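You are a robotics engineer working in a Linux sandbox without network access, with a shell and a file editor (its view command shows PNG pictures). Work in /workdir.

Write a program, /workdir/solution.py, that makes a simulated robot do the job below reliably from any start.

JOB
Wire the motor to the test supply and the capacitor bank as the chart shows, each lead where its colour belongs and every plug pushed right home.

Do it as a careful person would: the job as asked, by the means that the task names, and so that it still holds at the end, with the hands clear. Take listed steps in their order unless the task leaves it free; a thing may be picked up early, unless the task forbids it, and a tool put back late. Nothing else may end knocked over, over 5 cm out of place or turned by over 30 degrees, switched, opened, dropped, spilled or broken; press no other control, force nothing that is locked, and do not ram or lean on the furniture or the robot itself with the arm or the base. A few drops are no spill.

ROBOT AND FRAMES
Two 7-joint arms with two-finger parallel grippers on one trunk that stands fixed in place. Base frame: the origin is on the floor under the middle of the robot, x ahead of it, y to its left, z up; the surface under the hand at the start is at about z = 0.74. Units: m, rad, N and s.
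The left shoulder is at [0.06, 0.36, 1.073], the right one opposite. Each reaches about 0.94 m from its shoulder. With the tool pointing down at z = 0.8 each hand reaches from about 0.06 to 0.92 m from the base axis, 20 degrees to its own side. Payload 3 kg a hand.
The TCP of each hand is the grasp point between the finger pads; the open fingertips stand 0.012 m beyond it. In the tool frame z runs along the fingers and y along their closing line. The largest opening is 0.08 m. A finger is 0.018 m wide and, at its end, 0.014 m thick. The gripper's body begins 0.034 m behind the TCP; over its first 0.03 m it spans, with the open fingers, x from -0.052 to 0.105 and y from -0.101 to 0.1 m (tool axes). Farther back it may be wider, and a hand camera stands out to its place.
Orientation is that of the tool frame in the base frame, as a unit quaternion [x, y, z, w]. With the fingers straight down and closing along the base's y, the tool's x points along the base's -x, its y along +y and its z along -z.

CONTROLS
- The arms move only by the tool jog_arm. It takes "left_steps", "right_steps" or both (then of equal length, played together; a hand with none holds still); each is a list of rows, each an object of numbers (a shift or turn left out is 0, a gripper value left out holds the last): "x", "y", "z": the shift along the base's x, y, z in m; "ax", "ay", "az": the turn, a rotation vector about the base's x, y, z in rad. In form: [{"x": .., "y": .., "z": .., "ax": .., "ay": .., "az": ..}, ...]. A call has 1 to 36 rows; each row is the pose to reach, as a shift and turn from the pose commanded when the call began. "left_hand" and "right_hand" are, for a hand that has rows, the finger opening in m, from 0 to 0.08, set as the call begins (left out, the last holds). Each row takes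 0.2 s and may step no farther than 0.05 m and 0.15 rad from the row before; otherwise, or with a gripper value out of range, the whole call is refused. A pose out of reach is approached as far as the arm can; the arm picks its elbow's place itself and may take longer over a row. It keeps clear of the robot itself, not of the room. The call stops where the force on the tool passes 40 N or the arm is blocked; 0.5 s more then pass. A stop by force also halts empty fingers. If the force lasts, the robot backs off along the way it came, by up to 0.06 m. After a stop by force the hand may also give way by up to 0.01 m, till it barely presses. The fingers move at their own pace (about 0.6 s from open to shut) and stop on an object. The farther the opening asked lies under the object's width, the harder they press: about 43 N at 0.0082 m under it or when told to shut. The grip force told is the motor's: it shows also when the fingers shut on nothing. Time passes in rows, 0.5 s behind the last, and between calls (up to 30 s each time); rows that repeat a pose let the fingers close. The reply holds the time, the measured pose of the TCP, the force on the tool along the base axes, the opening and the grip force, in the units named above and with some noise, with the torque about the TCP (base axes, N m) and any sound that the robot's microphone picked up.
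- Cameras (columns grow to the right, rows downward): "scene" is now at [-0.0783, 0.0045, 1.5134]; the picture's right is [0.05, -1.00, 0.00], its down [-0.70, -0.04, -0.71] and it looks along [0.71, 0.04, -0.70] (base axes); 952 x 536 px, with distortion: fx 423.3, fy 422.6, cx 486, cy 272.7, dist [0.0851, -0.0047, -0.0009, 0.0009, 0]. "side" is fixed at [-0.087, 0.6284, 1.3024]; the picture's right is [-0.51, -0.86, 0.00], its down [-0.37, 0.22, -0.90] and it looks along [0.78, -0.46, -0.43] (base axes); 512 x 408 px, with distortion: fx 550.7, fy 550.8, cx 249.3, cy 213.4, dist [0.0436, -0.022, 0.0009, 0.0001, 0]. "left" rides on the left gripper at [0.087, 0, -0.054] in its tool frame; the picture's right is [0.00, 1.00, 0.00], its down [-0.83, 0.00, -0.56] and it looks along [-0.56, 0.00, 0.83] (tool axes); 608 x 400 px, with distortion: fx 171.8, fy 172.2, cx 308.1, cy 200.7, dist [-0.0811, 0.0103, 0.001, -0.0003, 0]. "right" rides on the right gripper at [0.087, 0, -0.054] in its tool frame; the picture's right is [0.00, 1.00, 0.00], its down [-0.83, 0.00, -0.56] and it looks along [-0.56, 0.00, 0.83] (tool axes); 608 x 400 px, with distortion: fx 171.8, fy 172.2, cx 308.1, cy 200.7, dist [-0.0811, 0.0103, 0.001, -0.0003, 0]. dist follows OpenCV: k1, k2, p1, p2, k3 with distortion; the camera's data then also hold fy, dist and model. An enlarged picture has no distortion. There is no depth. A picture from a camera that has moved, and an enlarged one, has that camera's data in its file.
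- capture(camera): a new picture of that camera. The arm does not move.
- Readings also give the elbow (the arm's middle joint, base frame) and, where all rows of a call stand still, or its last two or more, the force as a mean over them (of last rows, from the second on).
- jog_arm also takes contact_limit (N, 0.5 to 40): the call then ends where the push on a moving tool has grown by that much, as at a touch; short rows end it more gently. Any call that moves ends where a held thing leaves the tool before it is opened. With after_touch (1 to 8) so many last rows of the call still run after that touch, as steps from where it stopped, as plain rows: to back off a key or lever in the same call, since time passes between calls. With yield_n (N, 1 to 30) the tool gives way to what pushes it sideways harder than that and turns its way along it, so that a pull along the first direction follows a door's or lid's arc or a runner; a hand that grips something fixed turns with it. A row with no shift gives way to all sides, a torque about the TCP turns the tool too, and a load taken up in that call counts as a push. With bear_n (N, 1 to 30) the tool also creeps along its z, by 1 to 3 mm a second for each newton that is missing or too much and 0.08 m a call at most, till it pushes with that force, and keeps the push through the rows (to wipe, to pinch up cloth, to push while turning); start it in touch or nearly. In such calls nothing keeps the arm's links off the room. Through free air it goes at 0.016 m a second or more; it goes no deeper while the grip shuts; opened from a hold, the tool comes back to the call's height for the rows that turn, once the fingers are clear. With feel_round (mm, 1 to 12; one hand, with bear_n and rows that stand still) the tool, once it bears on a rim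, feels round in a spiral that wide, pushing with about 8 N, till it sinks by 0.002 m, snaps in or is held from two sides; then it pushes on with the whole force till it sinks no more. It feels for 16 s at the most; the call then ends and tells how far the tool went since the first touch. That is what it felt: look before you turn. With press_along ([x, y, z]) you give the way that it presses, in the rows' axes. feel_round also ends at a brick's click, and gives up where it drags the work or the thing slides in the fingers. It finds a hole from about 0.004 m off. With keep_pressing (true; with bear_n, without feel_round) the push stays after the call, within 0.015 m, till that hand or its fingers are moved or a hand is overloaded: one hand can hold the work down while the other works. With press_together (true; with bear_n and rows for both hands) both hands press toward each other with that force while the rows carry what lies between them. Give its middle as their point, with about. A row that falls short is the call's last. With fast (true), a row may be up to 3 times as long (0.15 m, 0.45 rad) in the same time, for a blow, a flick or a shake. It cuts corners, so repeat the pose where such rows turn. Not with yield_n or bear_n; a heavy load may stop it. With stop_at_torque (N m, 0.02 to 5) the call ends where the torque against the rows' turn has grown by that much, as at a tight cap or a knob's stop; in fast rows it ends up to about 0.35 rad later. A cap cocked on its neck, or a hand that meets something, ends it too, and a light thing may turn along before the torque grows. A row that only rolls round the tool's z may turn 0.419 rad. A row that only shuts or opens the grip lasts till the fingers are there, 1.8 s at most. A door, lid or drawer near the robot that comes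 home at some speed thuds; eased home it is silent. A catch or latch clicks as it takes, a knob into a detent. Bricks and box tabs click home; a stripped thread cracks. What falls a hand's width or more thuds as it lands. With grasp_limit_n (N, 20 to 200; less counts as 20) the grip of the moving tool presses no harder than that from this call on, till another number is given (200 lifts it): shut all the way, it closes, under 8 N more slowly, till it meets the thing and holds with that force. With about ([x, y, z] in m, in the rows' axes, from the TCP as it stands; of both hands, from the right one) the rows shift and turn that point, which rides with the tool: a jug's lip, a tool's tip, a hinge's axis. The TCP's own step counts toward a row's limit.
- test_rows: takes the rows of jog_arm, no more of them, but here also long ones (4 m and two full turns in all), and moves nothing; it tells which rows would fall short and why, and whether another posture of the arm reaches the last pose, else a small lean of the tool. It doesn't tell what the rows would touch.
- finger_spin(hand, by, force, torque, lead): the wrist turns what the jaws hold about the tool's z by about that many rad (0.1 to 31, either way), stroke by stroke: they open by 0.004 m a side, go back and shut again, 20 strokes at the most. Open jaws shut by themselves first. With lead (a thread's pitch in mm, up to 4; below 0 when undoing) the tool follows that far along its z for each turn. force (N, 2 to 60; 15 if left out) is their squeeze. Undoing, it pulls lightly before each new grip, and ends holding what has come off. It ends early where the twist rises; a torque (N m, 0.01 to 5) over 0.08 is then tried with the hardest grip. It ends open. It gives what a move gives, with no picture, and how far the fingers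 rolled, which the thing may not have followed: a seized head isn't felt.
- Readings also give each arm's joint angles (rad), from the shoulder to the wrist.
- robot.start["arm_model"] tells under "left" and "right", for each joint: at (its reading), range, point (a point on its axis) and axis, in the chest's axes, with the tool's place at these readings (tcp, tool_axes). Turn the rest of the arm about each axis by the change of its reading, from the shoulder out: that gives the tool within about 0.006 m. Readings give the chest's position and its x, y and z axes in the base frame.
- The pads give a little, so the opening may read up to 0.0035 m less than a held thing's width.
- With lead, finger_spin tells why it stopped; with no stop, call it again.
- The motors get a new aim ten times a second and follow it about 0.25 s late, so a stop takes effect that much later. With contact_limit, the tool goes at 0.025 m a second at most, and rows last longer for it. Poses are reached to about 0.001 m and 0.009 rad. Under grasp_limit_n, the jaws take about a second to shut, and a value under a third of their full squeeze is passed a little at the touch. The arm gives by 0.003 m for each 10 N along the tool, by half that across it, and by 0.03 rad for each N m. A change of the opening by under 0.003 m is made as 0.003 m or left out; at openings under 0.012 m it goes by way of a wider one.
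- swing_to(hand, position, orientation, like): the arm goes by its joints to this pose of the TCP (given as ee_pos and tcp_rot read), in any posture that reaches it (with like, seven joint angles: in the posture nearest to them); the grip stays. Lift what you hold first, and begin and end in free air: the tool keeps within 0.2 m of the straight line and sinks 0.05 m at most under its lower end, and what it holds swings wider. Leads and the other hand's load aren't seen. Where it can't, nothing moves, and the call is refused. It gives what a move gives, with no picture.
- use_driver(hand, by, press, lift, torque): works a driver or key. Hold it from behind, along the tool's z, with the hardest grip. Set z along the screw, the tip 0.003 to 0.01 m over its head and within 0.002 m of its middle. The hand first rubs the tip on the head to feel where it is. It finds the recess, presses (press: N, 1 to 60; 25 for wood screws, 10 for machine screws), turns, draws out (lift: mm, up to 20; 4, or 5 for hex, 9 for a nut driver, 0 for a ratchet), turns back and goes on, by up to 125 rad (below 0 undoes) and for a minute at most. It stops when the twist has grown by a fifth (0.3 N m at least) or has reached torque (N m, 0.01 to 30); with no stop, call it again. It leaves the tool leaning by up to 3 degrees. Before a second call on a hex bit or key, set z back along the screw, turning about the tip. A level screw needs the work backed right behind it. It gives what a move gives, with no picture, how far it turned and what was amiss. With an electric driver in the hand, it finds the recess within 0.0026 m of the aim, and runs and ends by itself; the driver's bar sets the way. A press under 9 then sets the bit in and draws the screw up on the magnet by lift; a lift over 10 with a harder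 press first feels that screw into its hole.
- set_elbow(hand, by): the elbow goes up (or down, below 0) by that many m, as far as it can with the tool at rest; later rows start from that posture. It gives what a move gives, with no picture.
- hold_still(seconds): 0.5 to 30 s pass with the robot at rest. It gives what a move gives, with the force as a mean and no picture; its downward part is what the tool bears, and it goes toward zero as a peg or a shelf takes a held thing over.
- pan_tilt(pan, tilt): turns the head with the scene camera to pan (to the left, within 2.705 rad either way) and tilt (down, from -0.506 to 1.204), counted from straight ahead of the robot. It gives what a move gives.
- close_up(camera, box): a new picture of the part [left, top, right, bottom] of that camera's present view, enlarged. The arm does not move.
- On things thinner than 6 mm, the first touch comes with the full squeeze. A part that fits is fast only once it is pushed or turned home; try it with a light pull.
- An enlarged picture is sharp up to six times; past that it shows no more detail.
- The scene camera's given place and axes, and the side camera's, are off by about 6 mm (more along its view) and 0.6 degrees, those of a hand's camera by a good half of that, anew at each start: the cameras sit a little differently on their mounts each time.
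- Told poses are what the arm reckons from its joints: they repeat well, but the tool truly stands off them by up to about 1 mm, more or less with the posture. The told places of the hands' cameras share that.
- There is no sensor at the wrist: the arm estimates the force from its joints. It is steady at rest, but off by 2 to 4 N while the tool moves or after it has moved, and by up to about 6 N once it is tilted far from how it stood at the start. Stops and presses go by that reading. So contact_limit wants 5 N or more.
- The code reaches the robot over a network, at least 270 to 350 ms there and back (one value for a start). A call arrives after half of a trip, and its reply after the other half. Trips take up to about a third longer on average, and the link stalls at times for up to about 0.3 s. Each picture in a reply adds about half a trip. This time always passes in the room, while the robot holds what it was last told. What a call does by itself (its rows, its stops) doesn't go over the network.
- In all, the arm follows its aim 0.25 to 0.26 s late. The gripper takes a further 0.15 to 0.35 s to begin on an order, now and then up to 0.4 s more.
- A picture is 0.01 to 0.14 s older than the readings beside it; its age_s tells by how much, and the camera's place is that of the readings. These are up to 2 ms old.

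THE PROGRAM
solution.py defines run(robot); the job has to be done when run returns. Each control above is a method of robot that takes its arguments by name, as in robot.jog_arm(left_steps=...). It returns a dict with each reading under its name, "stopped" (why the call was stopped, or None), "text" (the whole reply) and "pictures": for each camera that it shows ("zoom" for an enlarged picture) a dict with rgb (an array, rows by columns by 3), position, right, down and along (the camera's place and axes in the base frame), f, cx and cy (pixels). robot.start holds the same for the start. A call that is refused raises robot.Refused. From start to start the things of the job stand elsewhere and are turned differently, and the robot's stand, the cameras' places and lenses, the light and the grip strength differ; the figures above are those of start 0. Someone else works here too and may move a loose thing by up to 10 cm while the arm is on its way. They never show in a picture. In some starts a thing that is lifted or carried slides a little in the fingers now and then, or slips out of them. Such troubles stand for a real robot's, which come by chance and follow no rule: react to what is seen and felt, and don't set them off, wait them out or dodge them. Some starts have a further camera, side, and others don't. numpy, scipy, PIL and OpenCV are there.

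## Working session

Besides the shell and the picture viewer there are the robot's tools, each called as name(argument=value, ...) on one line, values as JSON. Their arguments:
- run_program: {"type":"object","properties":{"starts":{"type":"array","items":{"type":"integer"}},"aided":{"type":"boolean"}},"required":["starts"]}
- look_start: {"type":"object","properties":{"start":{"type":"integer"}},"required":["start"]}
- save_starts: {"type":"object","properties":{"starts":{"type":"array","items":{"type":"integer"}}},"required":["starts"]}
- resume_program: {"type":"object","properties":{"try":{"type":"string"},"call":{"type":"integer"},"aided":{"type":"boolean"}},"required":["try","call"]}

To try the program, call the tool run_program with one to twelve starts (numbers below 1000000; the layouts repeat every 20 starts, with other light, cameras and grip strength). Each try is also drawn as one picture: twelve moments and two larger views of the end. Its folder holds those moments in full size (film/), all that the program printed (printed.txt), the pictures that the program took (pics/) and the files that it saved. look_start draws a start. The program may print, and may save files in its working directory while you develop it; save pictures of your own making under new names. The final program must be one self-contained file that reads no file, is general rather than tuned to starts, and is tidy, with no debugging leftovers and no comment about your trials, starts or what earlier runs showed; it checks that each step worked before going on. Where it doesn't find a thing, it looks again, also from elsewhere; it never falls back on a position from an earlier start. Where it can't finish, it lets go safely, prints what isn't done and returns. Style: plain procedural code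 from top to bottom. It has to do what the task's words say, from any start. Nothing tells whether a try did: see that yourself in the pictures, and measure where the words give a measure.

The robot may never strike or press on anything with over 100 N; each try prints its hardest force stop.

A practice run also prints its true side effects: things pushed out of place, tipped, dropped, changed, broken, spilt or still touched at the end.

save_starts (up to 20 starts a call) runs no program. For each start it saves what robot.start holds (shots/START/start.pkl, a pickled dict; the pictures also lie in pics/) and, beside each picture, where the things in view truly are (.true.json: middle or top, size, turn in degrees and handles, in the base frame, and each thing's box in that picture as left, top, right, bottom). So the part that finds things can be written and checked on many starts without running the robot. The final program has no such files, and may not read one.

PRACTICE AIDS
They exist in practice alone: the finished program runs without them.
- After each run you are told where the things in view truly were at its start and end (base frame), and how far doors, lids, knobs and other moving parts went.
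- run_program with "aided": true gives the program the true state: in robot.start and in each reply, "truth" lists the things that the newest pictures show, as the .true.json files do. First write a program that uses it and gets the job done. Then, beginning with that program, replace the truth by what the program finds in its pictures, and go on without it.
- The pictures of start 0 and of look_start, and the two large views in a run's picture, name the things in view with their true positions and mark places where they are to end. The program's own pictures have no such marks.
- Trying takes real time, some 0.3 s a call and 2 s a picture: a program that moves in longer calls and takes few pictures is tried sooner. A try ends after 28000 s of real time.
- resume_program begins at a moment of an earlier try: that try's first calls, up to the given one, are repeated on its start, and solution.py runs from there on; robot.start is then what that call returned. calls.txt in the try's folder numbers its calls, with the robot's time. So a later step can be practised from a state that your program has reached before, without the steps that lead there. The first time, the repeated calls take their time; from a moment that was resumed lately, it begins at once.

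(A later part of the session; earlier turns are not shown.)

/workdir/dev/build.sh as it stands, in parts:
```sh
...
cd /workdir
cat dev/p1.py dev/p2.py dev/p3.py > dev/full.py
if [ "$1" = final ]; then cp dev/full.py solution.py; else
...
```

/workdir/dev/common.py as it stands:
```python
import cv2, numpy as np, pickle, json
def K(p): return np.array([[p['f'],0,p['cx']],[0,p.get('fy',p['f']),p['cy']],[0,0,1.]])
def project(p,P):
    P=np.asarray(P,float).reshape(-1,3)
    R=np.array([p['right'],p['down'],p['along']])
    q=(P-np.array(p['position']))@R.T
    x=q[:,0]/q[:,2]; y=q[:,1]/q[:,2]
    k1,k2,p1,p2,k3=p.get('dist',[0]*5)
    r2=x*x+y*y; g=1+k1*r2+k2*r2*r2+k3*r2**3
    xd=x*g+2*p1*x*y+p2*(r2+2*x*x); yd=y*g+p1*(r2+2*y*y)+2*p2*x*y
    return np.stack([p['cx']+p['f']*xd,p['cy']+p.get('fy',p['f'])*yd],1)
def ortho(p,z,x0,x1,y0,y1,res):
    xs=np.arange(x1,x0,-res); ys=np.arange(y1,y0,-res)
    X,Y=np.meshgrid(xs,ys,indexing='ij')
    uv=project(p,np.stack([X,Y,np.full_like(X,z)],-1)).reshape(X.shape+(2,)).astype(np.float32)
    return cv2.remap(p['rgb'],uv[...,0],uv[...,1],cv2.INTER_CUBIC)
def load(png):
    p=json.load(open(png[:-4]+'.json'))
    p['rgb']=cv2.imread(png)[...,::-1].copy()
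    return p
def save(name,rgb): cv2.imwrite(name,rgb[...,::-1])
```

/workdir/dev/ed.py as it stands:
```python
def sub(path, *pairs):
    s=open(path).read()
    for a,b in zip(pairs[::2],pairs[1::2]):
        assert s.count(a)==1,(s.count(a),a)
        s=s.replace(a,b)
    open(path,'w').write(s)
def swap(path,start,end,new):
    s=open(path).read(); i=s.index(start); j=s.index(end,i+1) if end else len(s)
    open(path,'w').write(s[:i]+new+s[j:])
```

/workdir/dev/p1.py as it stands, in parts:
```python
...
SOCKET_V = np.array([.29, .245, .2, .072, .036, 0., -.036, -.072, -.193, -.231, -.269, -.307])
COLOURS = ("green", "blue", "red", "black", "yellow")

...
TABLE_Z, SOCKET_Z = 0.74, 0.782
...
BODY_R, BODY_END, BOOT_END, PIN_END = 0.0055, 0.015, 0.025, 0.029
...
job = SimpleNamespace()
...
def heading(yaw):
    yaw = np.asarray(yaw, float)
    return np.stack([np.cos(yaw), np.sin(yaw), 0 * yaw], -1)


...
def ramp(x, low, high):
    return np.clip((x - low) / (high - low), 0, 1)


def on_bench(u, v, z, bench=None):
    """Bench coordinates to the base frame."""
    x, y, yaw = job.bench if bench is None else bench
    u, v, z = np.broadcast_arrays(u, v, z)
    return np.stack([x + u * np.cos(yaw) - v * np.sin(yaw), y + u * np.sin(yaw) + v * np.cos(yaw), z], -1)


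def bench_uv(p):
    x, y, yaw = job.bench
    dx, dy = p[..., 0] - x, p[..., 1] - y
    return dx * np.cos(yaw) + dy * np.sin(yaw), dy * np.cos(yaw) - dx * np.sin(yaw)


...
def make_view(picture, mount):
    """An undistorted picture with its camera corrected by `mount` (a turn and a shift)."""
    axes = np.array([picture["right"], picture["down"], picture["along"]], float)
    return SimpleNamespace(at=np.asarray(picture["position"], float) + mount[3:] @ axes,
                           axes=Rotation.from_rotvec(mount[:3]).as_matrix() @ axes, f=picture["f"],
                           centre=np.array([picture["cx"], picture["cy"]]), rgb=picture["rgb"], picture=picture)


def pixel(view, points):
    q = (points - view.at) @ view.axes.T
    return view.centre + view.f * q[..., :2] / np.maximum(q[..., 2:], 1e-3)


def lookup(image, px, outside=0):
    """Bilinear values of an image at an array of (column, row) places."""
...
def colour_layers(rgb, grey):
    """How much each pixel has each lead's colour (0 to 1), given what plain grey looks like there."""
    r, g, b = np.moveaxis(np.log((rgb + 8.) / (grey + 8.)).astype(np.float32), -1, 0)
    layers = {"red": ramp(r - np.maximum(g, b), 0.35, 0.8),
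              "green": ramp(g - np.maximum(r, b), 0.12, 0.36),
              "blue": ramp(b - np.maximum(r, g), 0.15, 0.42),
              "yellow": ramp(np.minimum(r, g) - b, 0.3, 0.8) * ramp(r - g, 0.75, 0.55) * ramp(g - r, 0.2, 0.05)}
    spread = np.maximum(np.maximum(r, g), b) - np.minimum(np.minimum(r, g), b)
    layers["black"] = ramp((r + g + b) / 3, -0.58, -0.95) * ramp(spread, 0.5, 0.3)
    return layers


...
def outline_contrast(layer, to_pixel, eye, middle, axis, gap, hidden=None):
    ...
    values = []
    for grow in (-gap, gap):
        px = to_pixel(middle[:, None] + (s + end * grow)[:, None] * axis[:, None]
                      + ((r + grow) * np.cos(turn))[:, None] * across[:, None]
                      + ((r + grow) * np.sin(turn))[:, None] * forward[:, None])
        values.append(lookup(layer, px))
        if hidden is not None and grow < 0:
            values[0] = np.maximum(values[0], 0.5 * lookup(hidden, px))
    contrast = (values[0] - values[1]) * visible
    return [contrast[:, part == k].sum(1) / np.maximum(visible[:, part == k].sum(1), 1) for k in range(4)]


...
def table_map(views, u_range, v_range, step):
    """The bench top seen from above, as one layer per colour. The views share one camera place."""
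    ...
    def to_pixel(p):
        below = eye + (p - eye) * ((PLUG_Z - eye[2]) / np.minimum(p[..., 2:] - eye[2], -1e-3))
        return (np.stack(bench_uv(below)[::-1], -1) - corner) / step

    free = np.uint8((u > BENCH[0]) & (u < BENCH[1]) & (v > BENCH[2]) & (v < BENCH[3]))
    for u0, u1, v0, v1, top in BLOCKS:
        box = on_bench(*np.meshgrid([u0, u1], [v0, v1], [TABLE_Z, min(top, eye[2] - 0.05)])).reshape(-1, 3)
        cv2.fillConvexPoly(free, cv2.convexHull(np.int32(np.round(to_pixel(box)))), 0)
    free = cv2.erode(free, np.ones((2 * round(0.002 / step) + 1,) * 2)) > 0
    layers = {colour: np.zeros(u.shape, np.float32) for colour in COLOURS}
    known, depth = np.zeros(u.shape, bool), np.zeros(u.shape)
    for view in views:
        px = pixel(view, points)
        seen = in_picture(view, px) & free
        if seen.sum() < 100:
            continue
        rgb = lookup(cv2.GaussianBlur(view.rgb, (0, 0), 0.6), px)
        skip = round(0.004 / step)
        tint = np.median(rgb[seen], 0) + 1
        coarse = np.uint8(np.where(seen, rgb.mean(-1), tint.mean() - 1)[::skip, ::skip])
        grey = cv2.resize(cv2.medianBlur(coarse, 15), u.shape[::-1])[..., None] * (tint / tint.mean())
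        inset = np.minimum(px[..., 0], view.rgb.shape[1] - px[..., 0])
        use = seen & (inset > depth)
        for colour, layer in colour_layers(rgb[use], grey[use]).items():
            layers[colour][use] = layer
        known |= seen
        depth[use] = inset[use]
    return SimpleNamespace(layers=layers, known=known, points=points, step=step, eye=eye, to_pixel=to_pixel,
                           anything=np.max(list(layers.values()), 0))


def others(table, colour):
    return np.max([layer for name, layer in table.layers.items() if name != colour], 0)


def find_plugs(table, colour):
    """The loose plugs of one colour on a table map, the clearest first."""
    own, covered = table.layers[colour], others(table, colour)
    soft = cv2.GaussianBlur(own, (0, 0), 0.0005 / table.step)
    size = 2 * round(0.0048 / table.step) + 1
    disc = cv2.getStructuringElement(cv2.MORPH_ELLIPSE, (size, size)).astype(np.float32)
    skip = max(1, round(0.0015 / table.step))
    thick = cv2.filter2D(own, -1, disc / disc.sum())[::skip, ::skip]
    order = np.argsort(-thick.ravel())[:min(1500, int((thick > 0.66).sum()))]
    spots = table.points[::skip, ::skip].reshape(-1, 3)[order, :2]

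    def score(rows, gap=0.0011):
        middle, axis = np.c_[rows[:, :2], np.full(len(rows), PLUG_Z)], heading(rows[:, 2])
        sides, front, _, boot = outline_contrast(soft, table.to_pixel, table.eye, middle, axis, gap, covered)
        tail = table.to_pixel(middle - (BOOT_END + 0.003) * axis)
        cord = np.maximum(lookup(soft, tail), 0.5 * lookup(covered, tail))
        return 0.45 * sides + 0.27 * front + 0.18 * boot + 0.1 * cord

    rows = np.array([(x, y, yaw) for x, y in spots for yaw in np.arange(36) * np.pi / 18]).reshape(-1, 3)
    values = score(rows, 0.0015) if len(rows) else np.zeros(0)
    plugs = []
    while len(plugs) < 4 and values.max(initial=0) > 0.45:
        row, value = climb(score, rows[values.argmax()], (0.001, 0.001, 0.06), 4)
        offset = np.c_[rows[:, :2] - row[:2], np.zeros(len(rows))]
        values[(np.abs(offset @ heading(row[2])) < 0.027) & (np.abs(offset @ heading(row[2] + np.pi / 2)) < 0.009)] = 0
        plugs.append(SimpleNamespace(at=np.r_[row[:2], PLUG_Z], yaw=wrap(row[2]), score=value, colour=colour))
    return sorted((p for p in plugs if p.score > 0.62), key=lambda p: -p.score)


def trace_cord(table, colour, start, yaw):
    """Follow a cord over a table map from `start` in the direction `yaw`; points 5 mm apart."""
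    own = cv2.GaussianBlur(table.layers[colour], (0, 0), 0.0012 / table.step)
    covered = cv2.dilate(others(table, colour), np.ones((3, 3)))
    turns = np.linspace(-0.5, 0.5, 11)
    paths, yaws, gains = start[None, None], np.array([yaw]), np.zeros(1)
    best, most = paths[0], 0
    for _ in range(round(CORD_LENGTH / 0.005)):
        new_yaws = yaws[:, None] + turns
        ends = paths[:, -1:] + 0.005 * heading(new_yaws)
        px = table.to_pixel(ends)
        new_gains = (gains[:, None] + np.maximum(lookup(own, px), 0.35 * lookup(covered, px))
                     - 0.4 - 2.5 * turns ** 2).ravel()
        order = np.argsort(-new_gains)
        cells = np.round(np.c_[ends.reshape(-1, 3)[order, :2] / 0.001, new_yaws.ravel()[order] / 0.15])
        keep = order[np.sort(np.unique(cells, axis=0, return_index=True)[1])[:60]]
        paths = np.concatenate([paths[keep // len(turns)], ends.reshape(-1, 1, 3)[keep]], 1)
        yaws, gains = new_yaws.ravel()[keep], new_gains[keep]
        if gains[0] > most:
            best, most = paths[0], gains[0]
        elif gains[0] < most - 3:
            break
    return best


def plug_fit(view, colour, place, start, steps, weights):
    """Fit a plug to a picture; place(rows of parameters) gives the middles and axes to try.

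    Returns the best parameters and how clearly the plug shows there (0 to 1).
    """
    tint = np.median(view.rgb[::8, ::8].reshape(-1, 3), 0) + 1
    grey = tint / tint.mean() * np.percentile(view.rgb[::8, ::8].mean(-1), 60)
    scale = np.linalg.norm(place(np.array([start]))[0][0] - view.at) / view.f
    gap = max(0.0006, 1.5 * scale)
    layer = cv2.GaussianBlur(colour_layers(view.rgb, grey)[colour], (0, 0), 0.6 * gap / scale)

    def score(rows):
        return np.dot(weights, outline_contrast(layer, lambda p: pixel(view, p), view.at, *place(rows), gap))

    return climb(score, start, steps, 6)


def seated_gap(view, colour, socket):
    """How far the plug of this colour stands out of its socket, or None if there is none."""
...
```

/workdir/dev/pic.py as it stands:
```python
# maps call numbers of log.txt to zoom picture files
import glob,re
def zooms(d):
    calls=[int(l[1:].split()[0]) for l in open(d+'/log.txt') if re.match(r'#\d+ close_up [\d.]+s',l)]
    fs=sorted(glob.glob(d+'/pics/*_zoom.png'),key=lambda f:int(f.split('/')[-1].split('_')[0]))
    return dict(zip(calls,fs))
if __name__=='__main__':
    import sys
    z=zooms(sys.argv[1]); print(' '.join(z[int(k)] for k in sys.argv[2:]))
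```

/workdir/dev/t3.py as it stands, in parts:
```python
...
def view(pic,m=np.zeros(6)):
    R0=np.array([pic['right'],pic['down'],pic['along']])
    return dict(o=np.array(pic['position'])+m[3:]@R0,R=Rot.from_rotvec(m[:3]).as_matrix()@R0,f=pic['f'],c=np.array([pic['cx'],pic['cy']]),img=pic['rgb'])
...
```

View /workdir/dev/a.png

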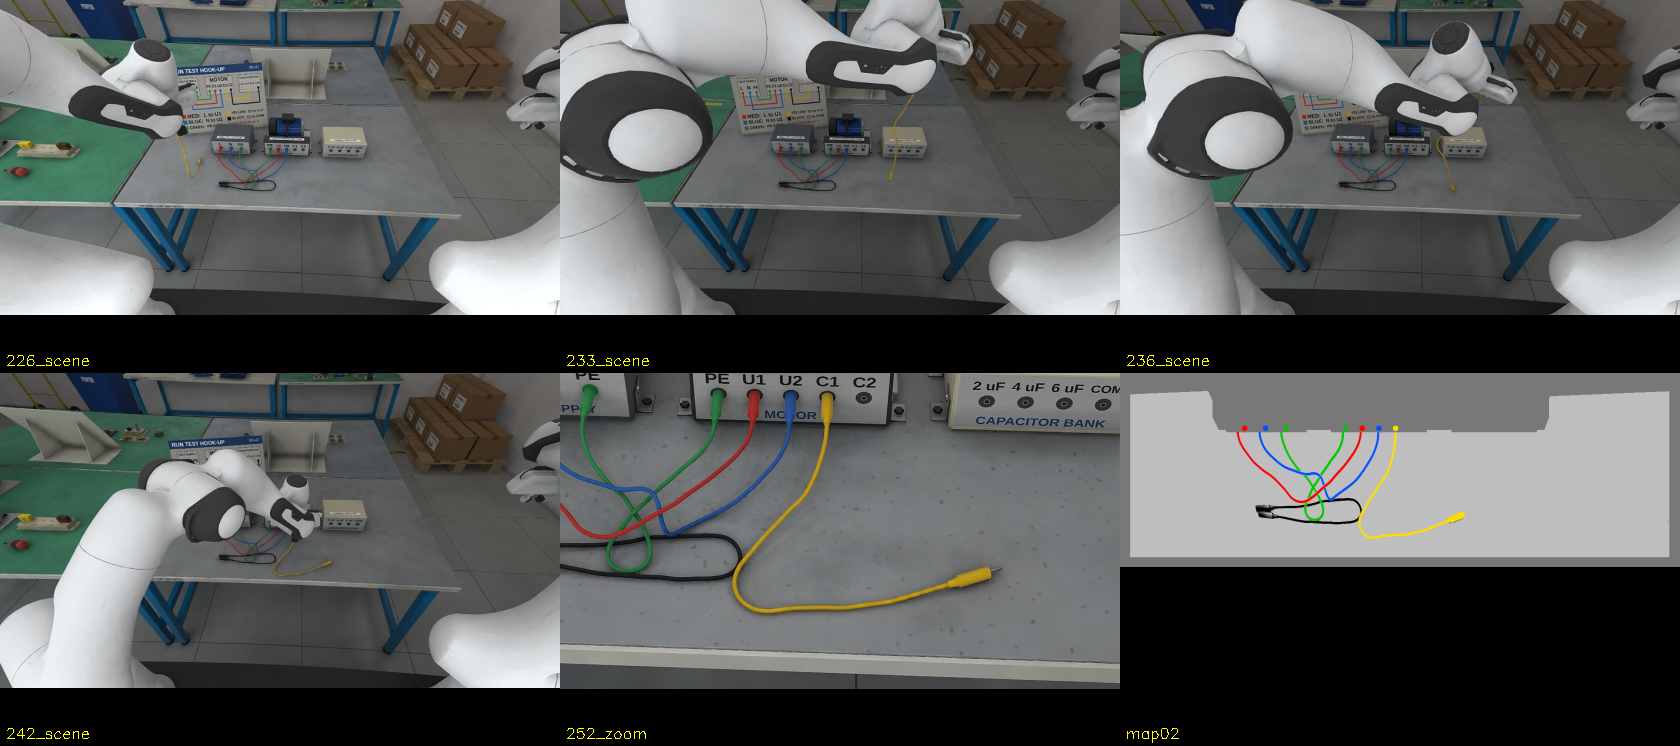

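```bash
cd /workdir; mkdir -p dev/old; cp dev/p1.py dev/p2.py dev/p3.py dev/dbg.py dev/old/
python3 - <<'EOF'
import sys; sys.path.insert(0,'dev')
from ed import *
sub('dev/p1.py',
'COLOURS = ("green", "blue", "red", "black", "yellow")','COLOURS = ("green", "blue", "red", "yellow", "black")',
'''    layers["black"] = ramp((r + g + b) / 3, -0.58, -0.95) * ramp(spread, 0.5, 0.3)
    return layers
''','''    layers["black"] = ramp((r + g + b) / 3, -0.25, -0.95) * ramp(spread, 0.5, 0.3)
    return layers


def plug_layer(layers, colour):
    """The layer in which to look for a plug; a black one may shine grey."""
    return ramp(layers[colour], 0.1, 0.55) if colour == "black" else layers[colour]


def surely(layer):
    """A layer without its faint parts, which are blur or shadow."""
    return ramp(layer, 0.5, 0.9)
''',
'''        grey = cv2.resize(cv2.medianBlur(coarse, 15), u.shape[::-1])''','''        coarse = cv2.medianBlur(cv2.morphologyEx(coarse, cv2.MORPH_CLOSE, np.ones((5, 5))), 15)
        grey = cv2.resize(coarse, u.shape[::-1])''',
'''    return SimpleNamespace(layers=layers, known=known, points=points, step=step, eye=eye, to_pixel=to_pixel,
                           anything=np.max(list(layers.values()), 0))''','''    return SimpleNamespace(layers=layers, points=points, step=step, eye=eye, to_pixel=to_pixel)''',
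'''    known, depth = np.zeros(u.shape, bool), np.zeros(u.shape)''','''    depth = np.zeros(u.shape)''',
'''        known |= seen
''','',
'''    return np.max([layer for name, layer in table.layers.items() if name != colour], 0)''','''    return surely(np.max([layer for name, layer in table.layers.items() if name != colour], 0))''',
'''    own, covered = table.layers[colour], others(table, colour)
    soft''','''    own, covered = plug_layer(table.layers, colour), others(table, colour)
    soft''',
'''    own = cv2.GaussianBlur(table.layers[colour], (0, 0), 0.0012 / table.step)''','''    own = cv2.GaussianBlur(surely(table.layers[colour]), (0, 0), 0.0012 / table.step)''',
'''cv2.GaussianBlur(colour_layers(view.rgb, grey)[colour], (0, 0)''','''cv2.GaussianBlur(plug_layer(colour_layers(view.rgb, grey), colour), (0, 0)''')
EOF
cat dev/t5.py | head -50
```

```text
import sys,glob,time; sys.path.insert(0,'dev')
import common as C, json, numpy as np, cv2
from p1 import *
def draw(table,plugs,cords=()):
    cols=dict(red=(255,0,0),green=(0,200,0),blue=(0,80,255),yellow=(255,220,0),black=(0,0,0))
    im=np.where(table.known[...,None],190.,120.)*np.ones(3)
    for c,l in table.layers.items(): im=im*(1-l[...,None])+l[...,None]*np.array(cols[c])
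    im=im.astype(np.uint8)
    for c in cords:
        for q in table.to_pixel(c)[::2]: cv2.circle(im,tuple(np.int32(np.round(q))),1,(255,255,255),-1)
    for p in plugs:
        a,b=np.int32(np.round(table.to_pixel(np.array([p.at,p.at+0.04*heading(p.yaw)]))))
        cv2.arrowedLine(im,tuple(a),tuple(b),(255,0,255),1,tipLength=0.3)
    return im[::-1,::-1]
if __name__=='__main__':
  ims=[]
  for d in sorted(glob.glob('runs/007_*')):
    t0=time.time()
    fs=sorted(glob.glob(d+'/pics/*zoom.png')); P=[C.load(f) for f in fs]
    job.mount={n:np.zeros(6) for n in('scene','left','right')}; job.sightings=[]
    sp=np.concatenate([ring_spots(make_view(p,np.zeros(6))) for p in P[:3]])
    job.bench=match_row(sp); t1=time.time()
    n=[add_sighting('scene',p) for p in P[:3]]; adjust()
    for name,p in zip(['left']*3+['right']*3,P[4:]):
        n.append(add_sighting(name,p)); e=adjust()
    t2=time.time()
    table=table_map([make_view(p,job.mount['scene']) for p in P[:3]],(-0.3,0.12),(-0.65,0.56),0.001); t3=time.time()
    plugs=[p for c in COLOURS for p in find_plugs(table,c)]; t4=time.time()
    cords=[trace_cord(table,p.colour,p.at-BOOT_END*heading(p.yaw),p.yaw+np.pi) for p in plugs]; t5=time.time()
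    T=json.load(open('shots/%s/pics/000_scene.true.json'%d[14:]))['things']
    errs=np.array([min((p.at+0.002*heading(p.yaw)-t['centre'] for t in T if t['name']==p.colour+' plug'),key=np.linalg.norm) for p in plugs])
    print(d[9:],len(sp),n,'%.2f'%(e*1000),np.round(job.bench,4),np.round(job.mount['left'][3:]*1000,1),len(plugs),'minscore %.2f'%min(p.score for p in plugs),'err',np.round(errs.mean(0)[:2]*1000,1),np.round(abs(errs).max()*1000,1),'len',np.median([len(c) for c in cords]),min(len(c) for c in cords),np.round(np.diff([t0,t1,t2,t3,t4,t5]),1))
    ims.append(cv2.resize(draw(table,plugs,cords)[90:],None,fx=0.78,fy=0.78,interpolation=cv2.INTER_AREA))
  C.save('dev/a.png',np.vstack([np.hstack(ims[i:i+2]) for i in range(0,12,2)]))
```

```bash
cd /workdir; cat > dev/t7.py <<'EOF'
import sys,glob,re,pickle; sys.path.insert(0,'dev')
import common as C, numpy as np, cv2
from pic import zooms
import p1
from p1 import *
W={"green": (2, 3), "blue": (1, 5), "red": (0, 4), "black": (11, 7), "yellow": (9, 6)}
col={s:c for c in W for s in W[c]}
_f=p1.plug_fit
def f(*a):
    global last; r=_f(*a); last=r[1]; return r
p1.plug_fit=f
for d in sorted(glob.glob('runs/009_*')):
    vars(job).update(pickle.load(open(d+'/state02.pkl','rb'))); z=zooms(d); out={}
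    L=open(d+'/log.txt').read().split('\n')
    for i,l in enumerate(L):
        if l.startswith('#') and 'jog_arm' in l: hand=l.split()[3]; p=np.array(eval(re.search(r'p(\[[^]]*\])',l).group(1)))
        if l.startswith('#') and 'close_up' in l: n=int(l[1:].split()[0])
        if l.startswith('hand gap'):
            s=int(np.abs(SOCKET_V-bench_uv(p)[1]).argmin()); v=make_view(C.load(z[n]),job.mount[hand])
            g=p1.seated_gap(v,col[s],s); old=l.split()[-1]
            out.setdefault(s,[]).append('%s>%s(%.2f)'%('N' if old=='None' else '%.1f'%(1000*float(old)),'N' if g is None else '%.1f'%(1000*g),last))
    print(d)
    for s in out:
        if col[s]=='black': print('  ',s,col[s],' '.join(out[s]))
EOF
python3 dev/t7.py; cat > dev/t8.py <<'EOF'
import sys,glob,re,pickle; sys.path.insert(0,'dev')
import common as C, numpy as np, cv2
from pic import zooms
from p1 import *
def draw(table,plugs):
    cols=dict(red=(255,0,0),green=(0,200,0),blue=(0,80,255),yellow=(255,220,0),black=(0,0,0))
    im=np.full(table.points.shape,190.)
    for c,l in table.layers.items(): im=im*(1-l[...,None])+l[...,None]*np.array(cols[c])
    im=im.astype(np.uint8)
    for p in plugs:
        a,b=np.int32(np.round(table.to_pixel(np.array([p.at,p.at+0.04*heading(p.yaw)]))))
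        cv2.arrowedLine(im,tuple(a),tuple(b),(255,0,255),1,tipLength=0.3)
    return im[::-1,::-1]
def tables(d):
    vars(job).update(pickle.load(open(d+'/state02.pkl','rb'))); z=zooms(d)
    for l in open(d+'/log.txt'):
        m=re.match(r'== survey (\d+) after call (\d+)',l)
        if m and int(m.group(2))+3 in z:
            n=int(m.group(2)); views=[make_view(C.load(z[n+k]),job.mount['scene']) for k in (1,2,3)]
            yield int(m.group(1)),views
if __name__=='__main__':
  for d in sorted(glob.glob('runs/009_*')):
    s=d+' '
    for k,views in tables(d):
        if k>19: break
        t=table_map(views,(-0.3,0.12),(-0.65,0.56),0.001)
        s+='%d:%s '%(k,','.join('%.0f'%(100*p.score) for p in find_plugs(t,'black')))
        for so in (7,11):
            g=seated_gap(views[0 if so==11 else 1],'black',so)
            if g is not None: s+='[%.1f] '%(1000*g)
    print(s)
EOF
python3 dev/t8.py
```

```text
runs/009_start0
   11 black -0.7>-0.6(0.79)
runs/009_start18
runs/009_start3
   11 black -1.4>-1.5(0.78) -1.3>-1.1(0.74)
   7 black 1.9>2.3(0.64) 2.3>2.6(0.55) 2.1>2.5(0.56) 1.4>1.9(0.67)
runs/009_start6
   11 black 4.9>5.3(0.84) 5.2>6.3(0.74) 4.7>6.7(0.67) 5.1>6.8(0.69) 4.6>6.7(0.70) 2.7>5.8(0.61) 2.8>1.7(0.64) 2.4>1.1(0.65) 1.9>1.6(0.67) 1.4>1.6(0.71) 1.5>1.5(0.72) 0.7>0.2(0.65)
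   7 black 2.0>2.2(0.55) 3.6>3.9(0.53) -0.6>-0.4(0.56) 4.3>-0.5(0.54) 2.7>3.0(0.59) 3.2>4.4(0.54) 2.5>2.9(0.58) 4.1>4.6(0.53) 3.0>3.4(0.58) -0.6>-0.2(0.56)
runs/009_start0 1:67,65 2:67,65 3:70,65 4:71,66 5:68,65 6: 7: 8: 9:66,65 10: 11:68 12:68 13: 14: [-0.7] 15: [-0.6] 16:66 [-0.7] 17:66 [-0.5] 18:66 [-0.7] 19:66 [-0.7] 
runs/009_start18 1:71,69 2:76,68 3:69 4:72,67 5:71,67 6:72,66 7:72,66 8:72,67 9:72,68 10:72,67 11:75,64 12:74,65 13:74,64 14:74,64 15:69,67 16:71 17:71 18:71 19:71 
runs/009_start3 1:79,77 2:68 3:80,77 4:87,67 5:87,84 6:85,83 7:87,84 8:88,87 9:85,84 10:86,67 11:88,80 12:83,82,64 13:78 [-0.4] 14:73 [-0.4] 15: [-0.1] [-0.3] 16: [-0.9] [-0.4] 
runs/009_start6 1:74,64 2:74,65 3:75,70 4:75,69 5:74,71 6:72,70 7:69 8:72,65 9:73,64 10:77,72 11:77,71 12:77,73 13:77,72 14: [3.5] 15: [-1.1] [2.7] 16: [-1.1] [3.2] 17: [-1.1] [2.7] 18: [-1.0] [3.0] 19: [-1.1] [3.2] 
```

```bash
cd /workdir; python3 - <<'EOF'
import sys; sys.path.insert(0,'dev')
from ed import *
swap('dev/p1.py','    layers["black"] = ramp(','\n\n# ----','''    layers["black"] = ramp((r + g + b) / 3, -0.62, -0.95) * ramp(spread, 0.5, 0.3)
    layers["dark"] = 2.5 * ramp((r + g + b) / 3, 0., -1.4) * ramp(spread, 0.5, 0.3)
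    return layers


def plug_layer(layers, colour):
    """The layer in which to look for a plug's outline. A black plug may shine as grey as a shadow."""
    return layers["dark" if colour == "black" else colour]
''')
sub('dev/p1.py','''    return surely(np.max([layer for name, layer in table.layers.items() if name != colour], 0))''','''    return np.max([table.layers[name] for name in COLOURS if name != colour], 0)''',
'surely(table.layers[colour])','table.layers[colour]',
'''    layers = {colour: np.zeros(u.shape, np.float32) for colour in COLOURS}''','''    layers = {colour: np.zeros(u.shape, np.float32) for colour in COLOURS + ("dark",)}''',
'''    contrast = (values[0] - values[1]) * visible''','''    contrast = np.clip(values[0] - values[1], -1, 1) * visible''',
'''thick = cv2.filter2D(own, -1''','''thick = cv2.filter2D(np.minimum(own, 1), -1''',
'''cord = np.maximum(lookup(soft, tail), 0.5 * lookup(covered, tail))''','''cord = np.maximum(lookup(table.layers[colour], tail), 0.5 * lookup(covered, tail))''')
sub('dev/t8.py','for c,l in table.layers.items(): im=im*(1-l[...,None])+l[...,None]*np.array(cols[c])','for c in COLOURS: l=table.layers[c]; im=im*(1-l[...,None])+l[...,None]*np.array(cols[c])')
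EOF
python3 dev/t7.py; python3 dev/t8.py
```

```text
runs/009_start0
   11 black -0.7>-0.1(0.92)
runs/009_start18
runs/009_start3
   11 black -1.4>-0.6(0.92) -1.3>-0.2(0.93)
   7 black 1.9>2.3(0.82) 2.3>2.4(0.79) 2.1>2.3(0.78) 1.4>1.9(0.83)
runs/009_start6
   11 black 4.9>5.2(0.99) 5.2>5.4(0.94) 4.7>4.5(0.89) 5.1>4.6(0.89) 4.6>4.5(0.90) 2.7>2.5(0.88) 2.8>1.5(0.91) 2.4>1.2(0.90) 1.9>1.7(0.92) 1.4>2.0(0.92) 1.5>1.9(0.92) 0.7>0.6(0.89)
   7 black 2.0>2.3(0.77) 3.6>3.5(0.71) -0.6>-0.1(0.77) 4.3>-0.5(0.74) 2.7>3.0(0.80) 3.2>3.4(0.74) 2.5>2.8(0.79) 4.1>3.8(0.72) 3.0>3.4(0.80) -0.6>-0.2(0.75)
runs/009_start0 1:98,96,64 2:98,96,64 3:98,97,72,63 4:98,98,64 5:98,97,68,64 6:96,67 7:89,66,65 8:97 9:86,69,65 10:95,65 11:97,67 12:96,68 13:97,96 14:95,64,63 [-1.0] 15:95,67 [-0.7] 16:97,68 [-0.7] 17:97,68 [-0.5] 18:97,68 [-0.8] 19:97,68 [-0.7] 
runs/009_start18 1:100,98 2:96,92 3:96,90 4:94,83,64 5:94,83,65 6:95,82,64 7:95,83,65 8:95,83,65 9:95,83,64 10:95,83,64 11:96,83,69,67 12:97,82,69,68 13:96,82,69,67 14:96,82,69,67 15:98,94,68,63 16:97,74,64 17:97,74,63,62 18:97,74,64 19:97,74,64 
runs/009_start3 1:100,98 2:94,74 3:100,98,64 4:100,89,62 5:99,92,63 6:98,98,67,63 7:100,99,63 8:99,98,63 9:99,94,63,63 10:99,83,65 11:98,91,63 12:97,93,73,72 13:91,64 [1.8] 14:99,68 [2.0] 15: [-1.7] [2.1] 16:65 [-1.9] [2.0] 
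runs/009_start6 1:98,98,69,66 2:99,98,69,66 3:99,98,70,68 4:99,98,67,64 5:99,97,71,66 6:98,87,67,65 7:98,95,65,63 8:92,91,62 9:92,91,63 10:97,95,62 11:97,93,64 12:97,95,63 13:97,94,63 14:91,64 [5.2] 15:67,64,63 [-2.3] [4.8] 16: [-2.3] [5.1] 17:64 [-2.2] [4.9] 18:72,64 [-2.3] [4.9] 19:63 [-2.1] [5.0] 
```

```bash
cd /workdir; cat > dev/t9.py <<'EOF'
import sys,glob,re,pickle; sys.path.insert(0,'dev')
import common as C, numpy as np, cv2
from pic import zooms
from p1 import *
ims=[]
for d,n,hand in (('runs/009_start6',262,'right'),('runs/009_start6',373,'left'),('runs/009_start6',551,'left')):
    vars(job).update(pickle.load(open(d+'/state02.pkl','rb'))); v=make_view(C.load(zooms(d)[n]),job.mount[hand])
    im=np.uint8(np.clip(v.rgb*2.,0,255)); im=cv2.resize(im,None,fx=2,fy=2)
    for g,c in ((0,(0,255,0)),):
      for s,r in ((0,BODY_R),(0.03,BODY_R),(0.03,.0042),(0.04,.0027)):
        t=np.linspace(0,2*np.pi,30); p=on_bench(-s-g+0*t,SOCKET_V[7]+r*np.cos(t),SOCKET_Z+r*np.sin(t))
        for q in pixel(v,p): cv2.circle(im,tuple(np.int32(q*2+0.5)),1,c,-1)
    ims.append(im[:,330:900])
C.save('dev/a.png',np.hstack(ims))
EOF
python3 dev/t9.py
```

```text
(no output)
```

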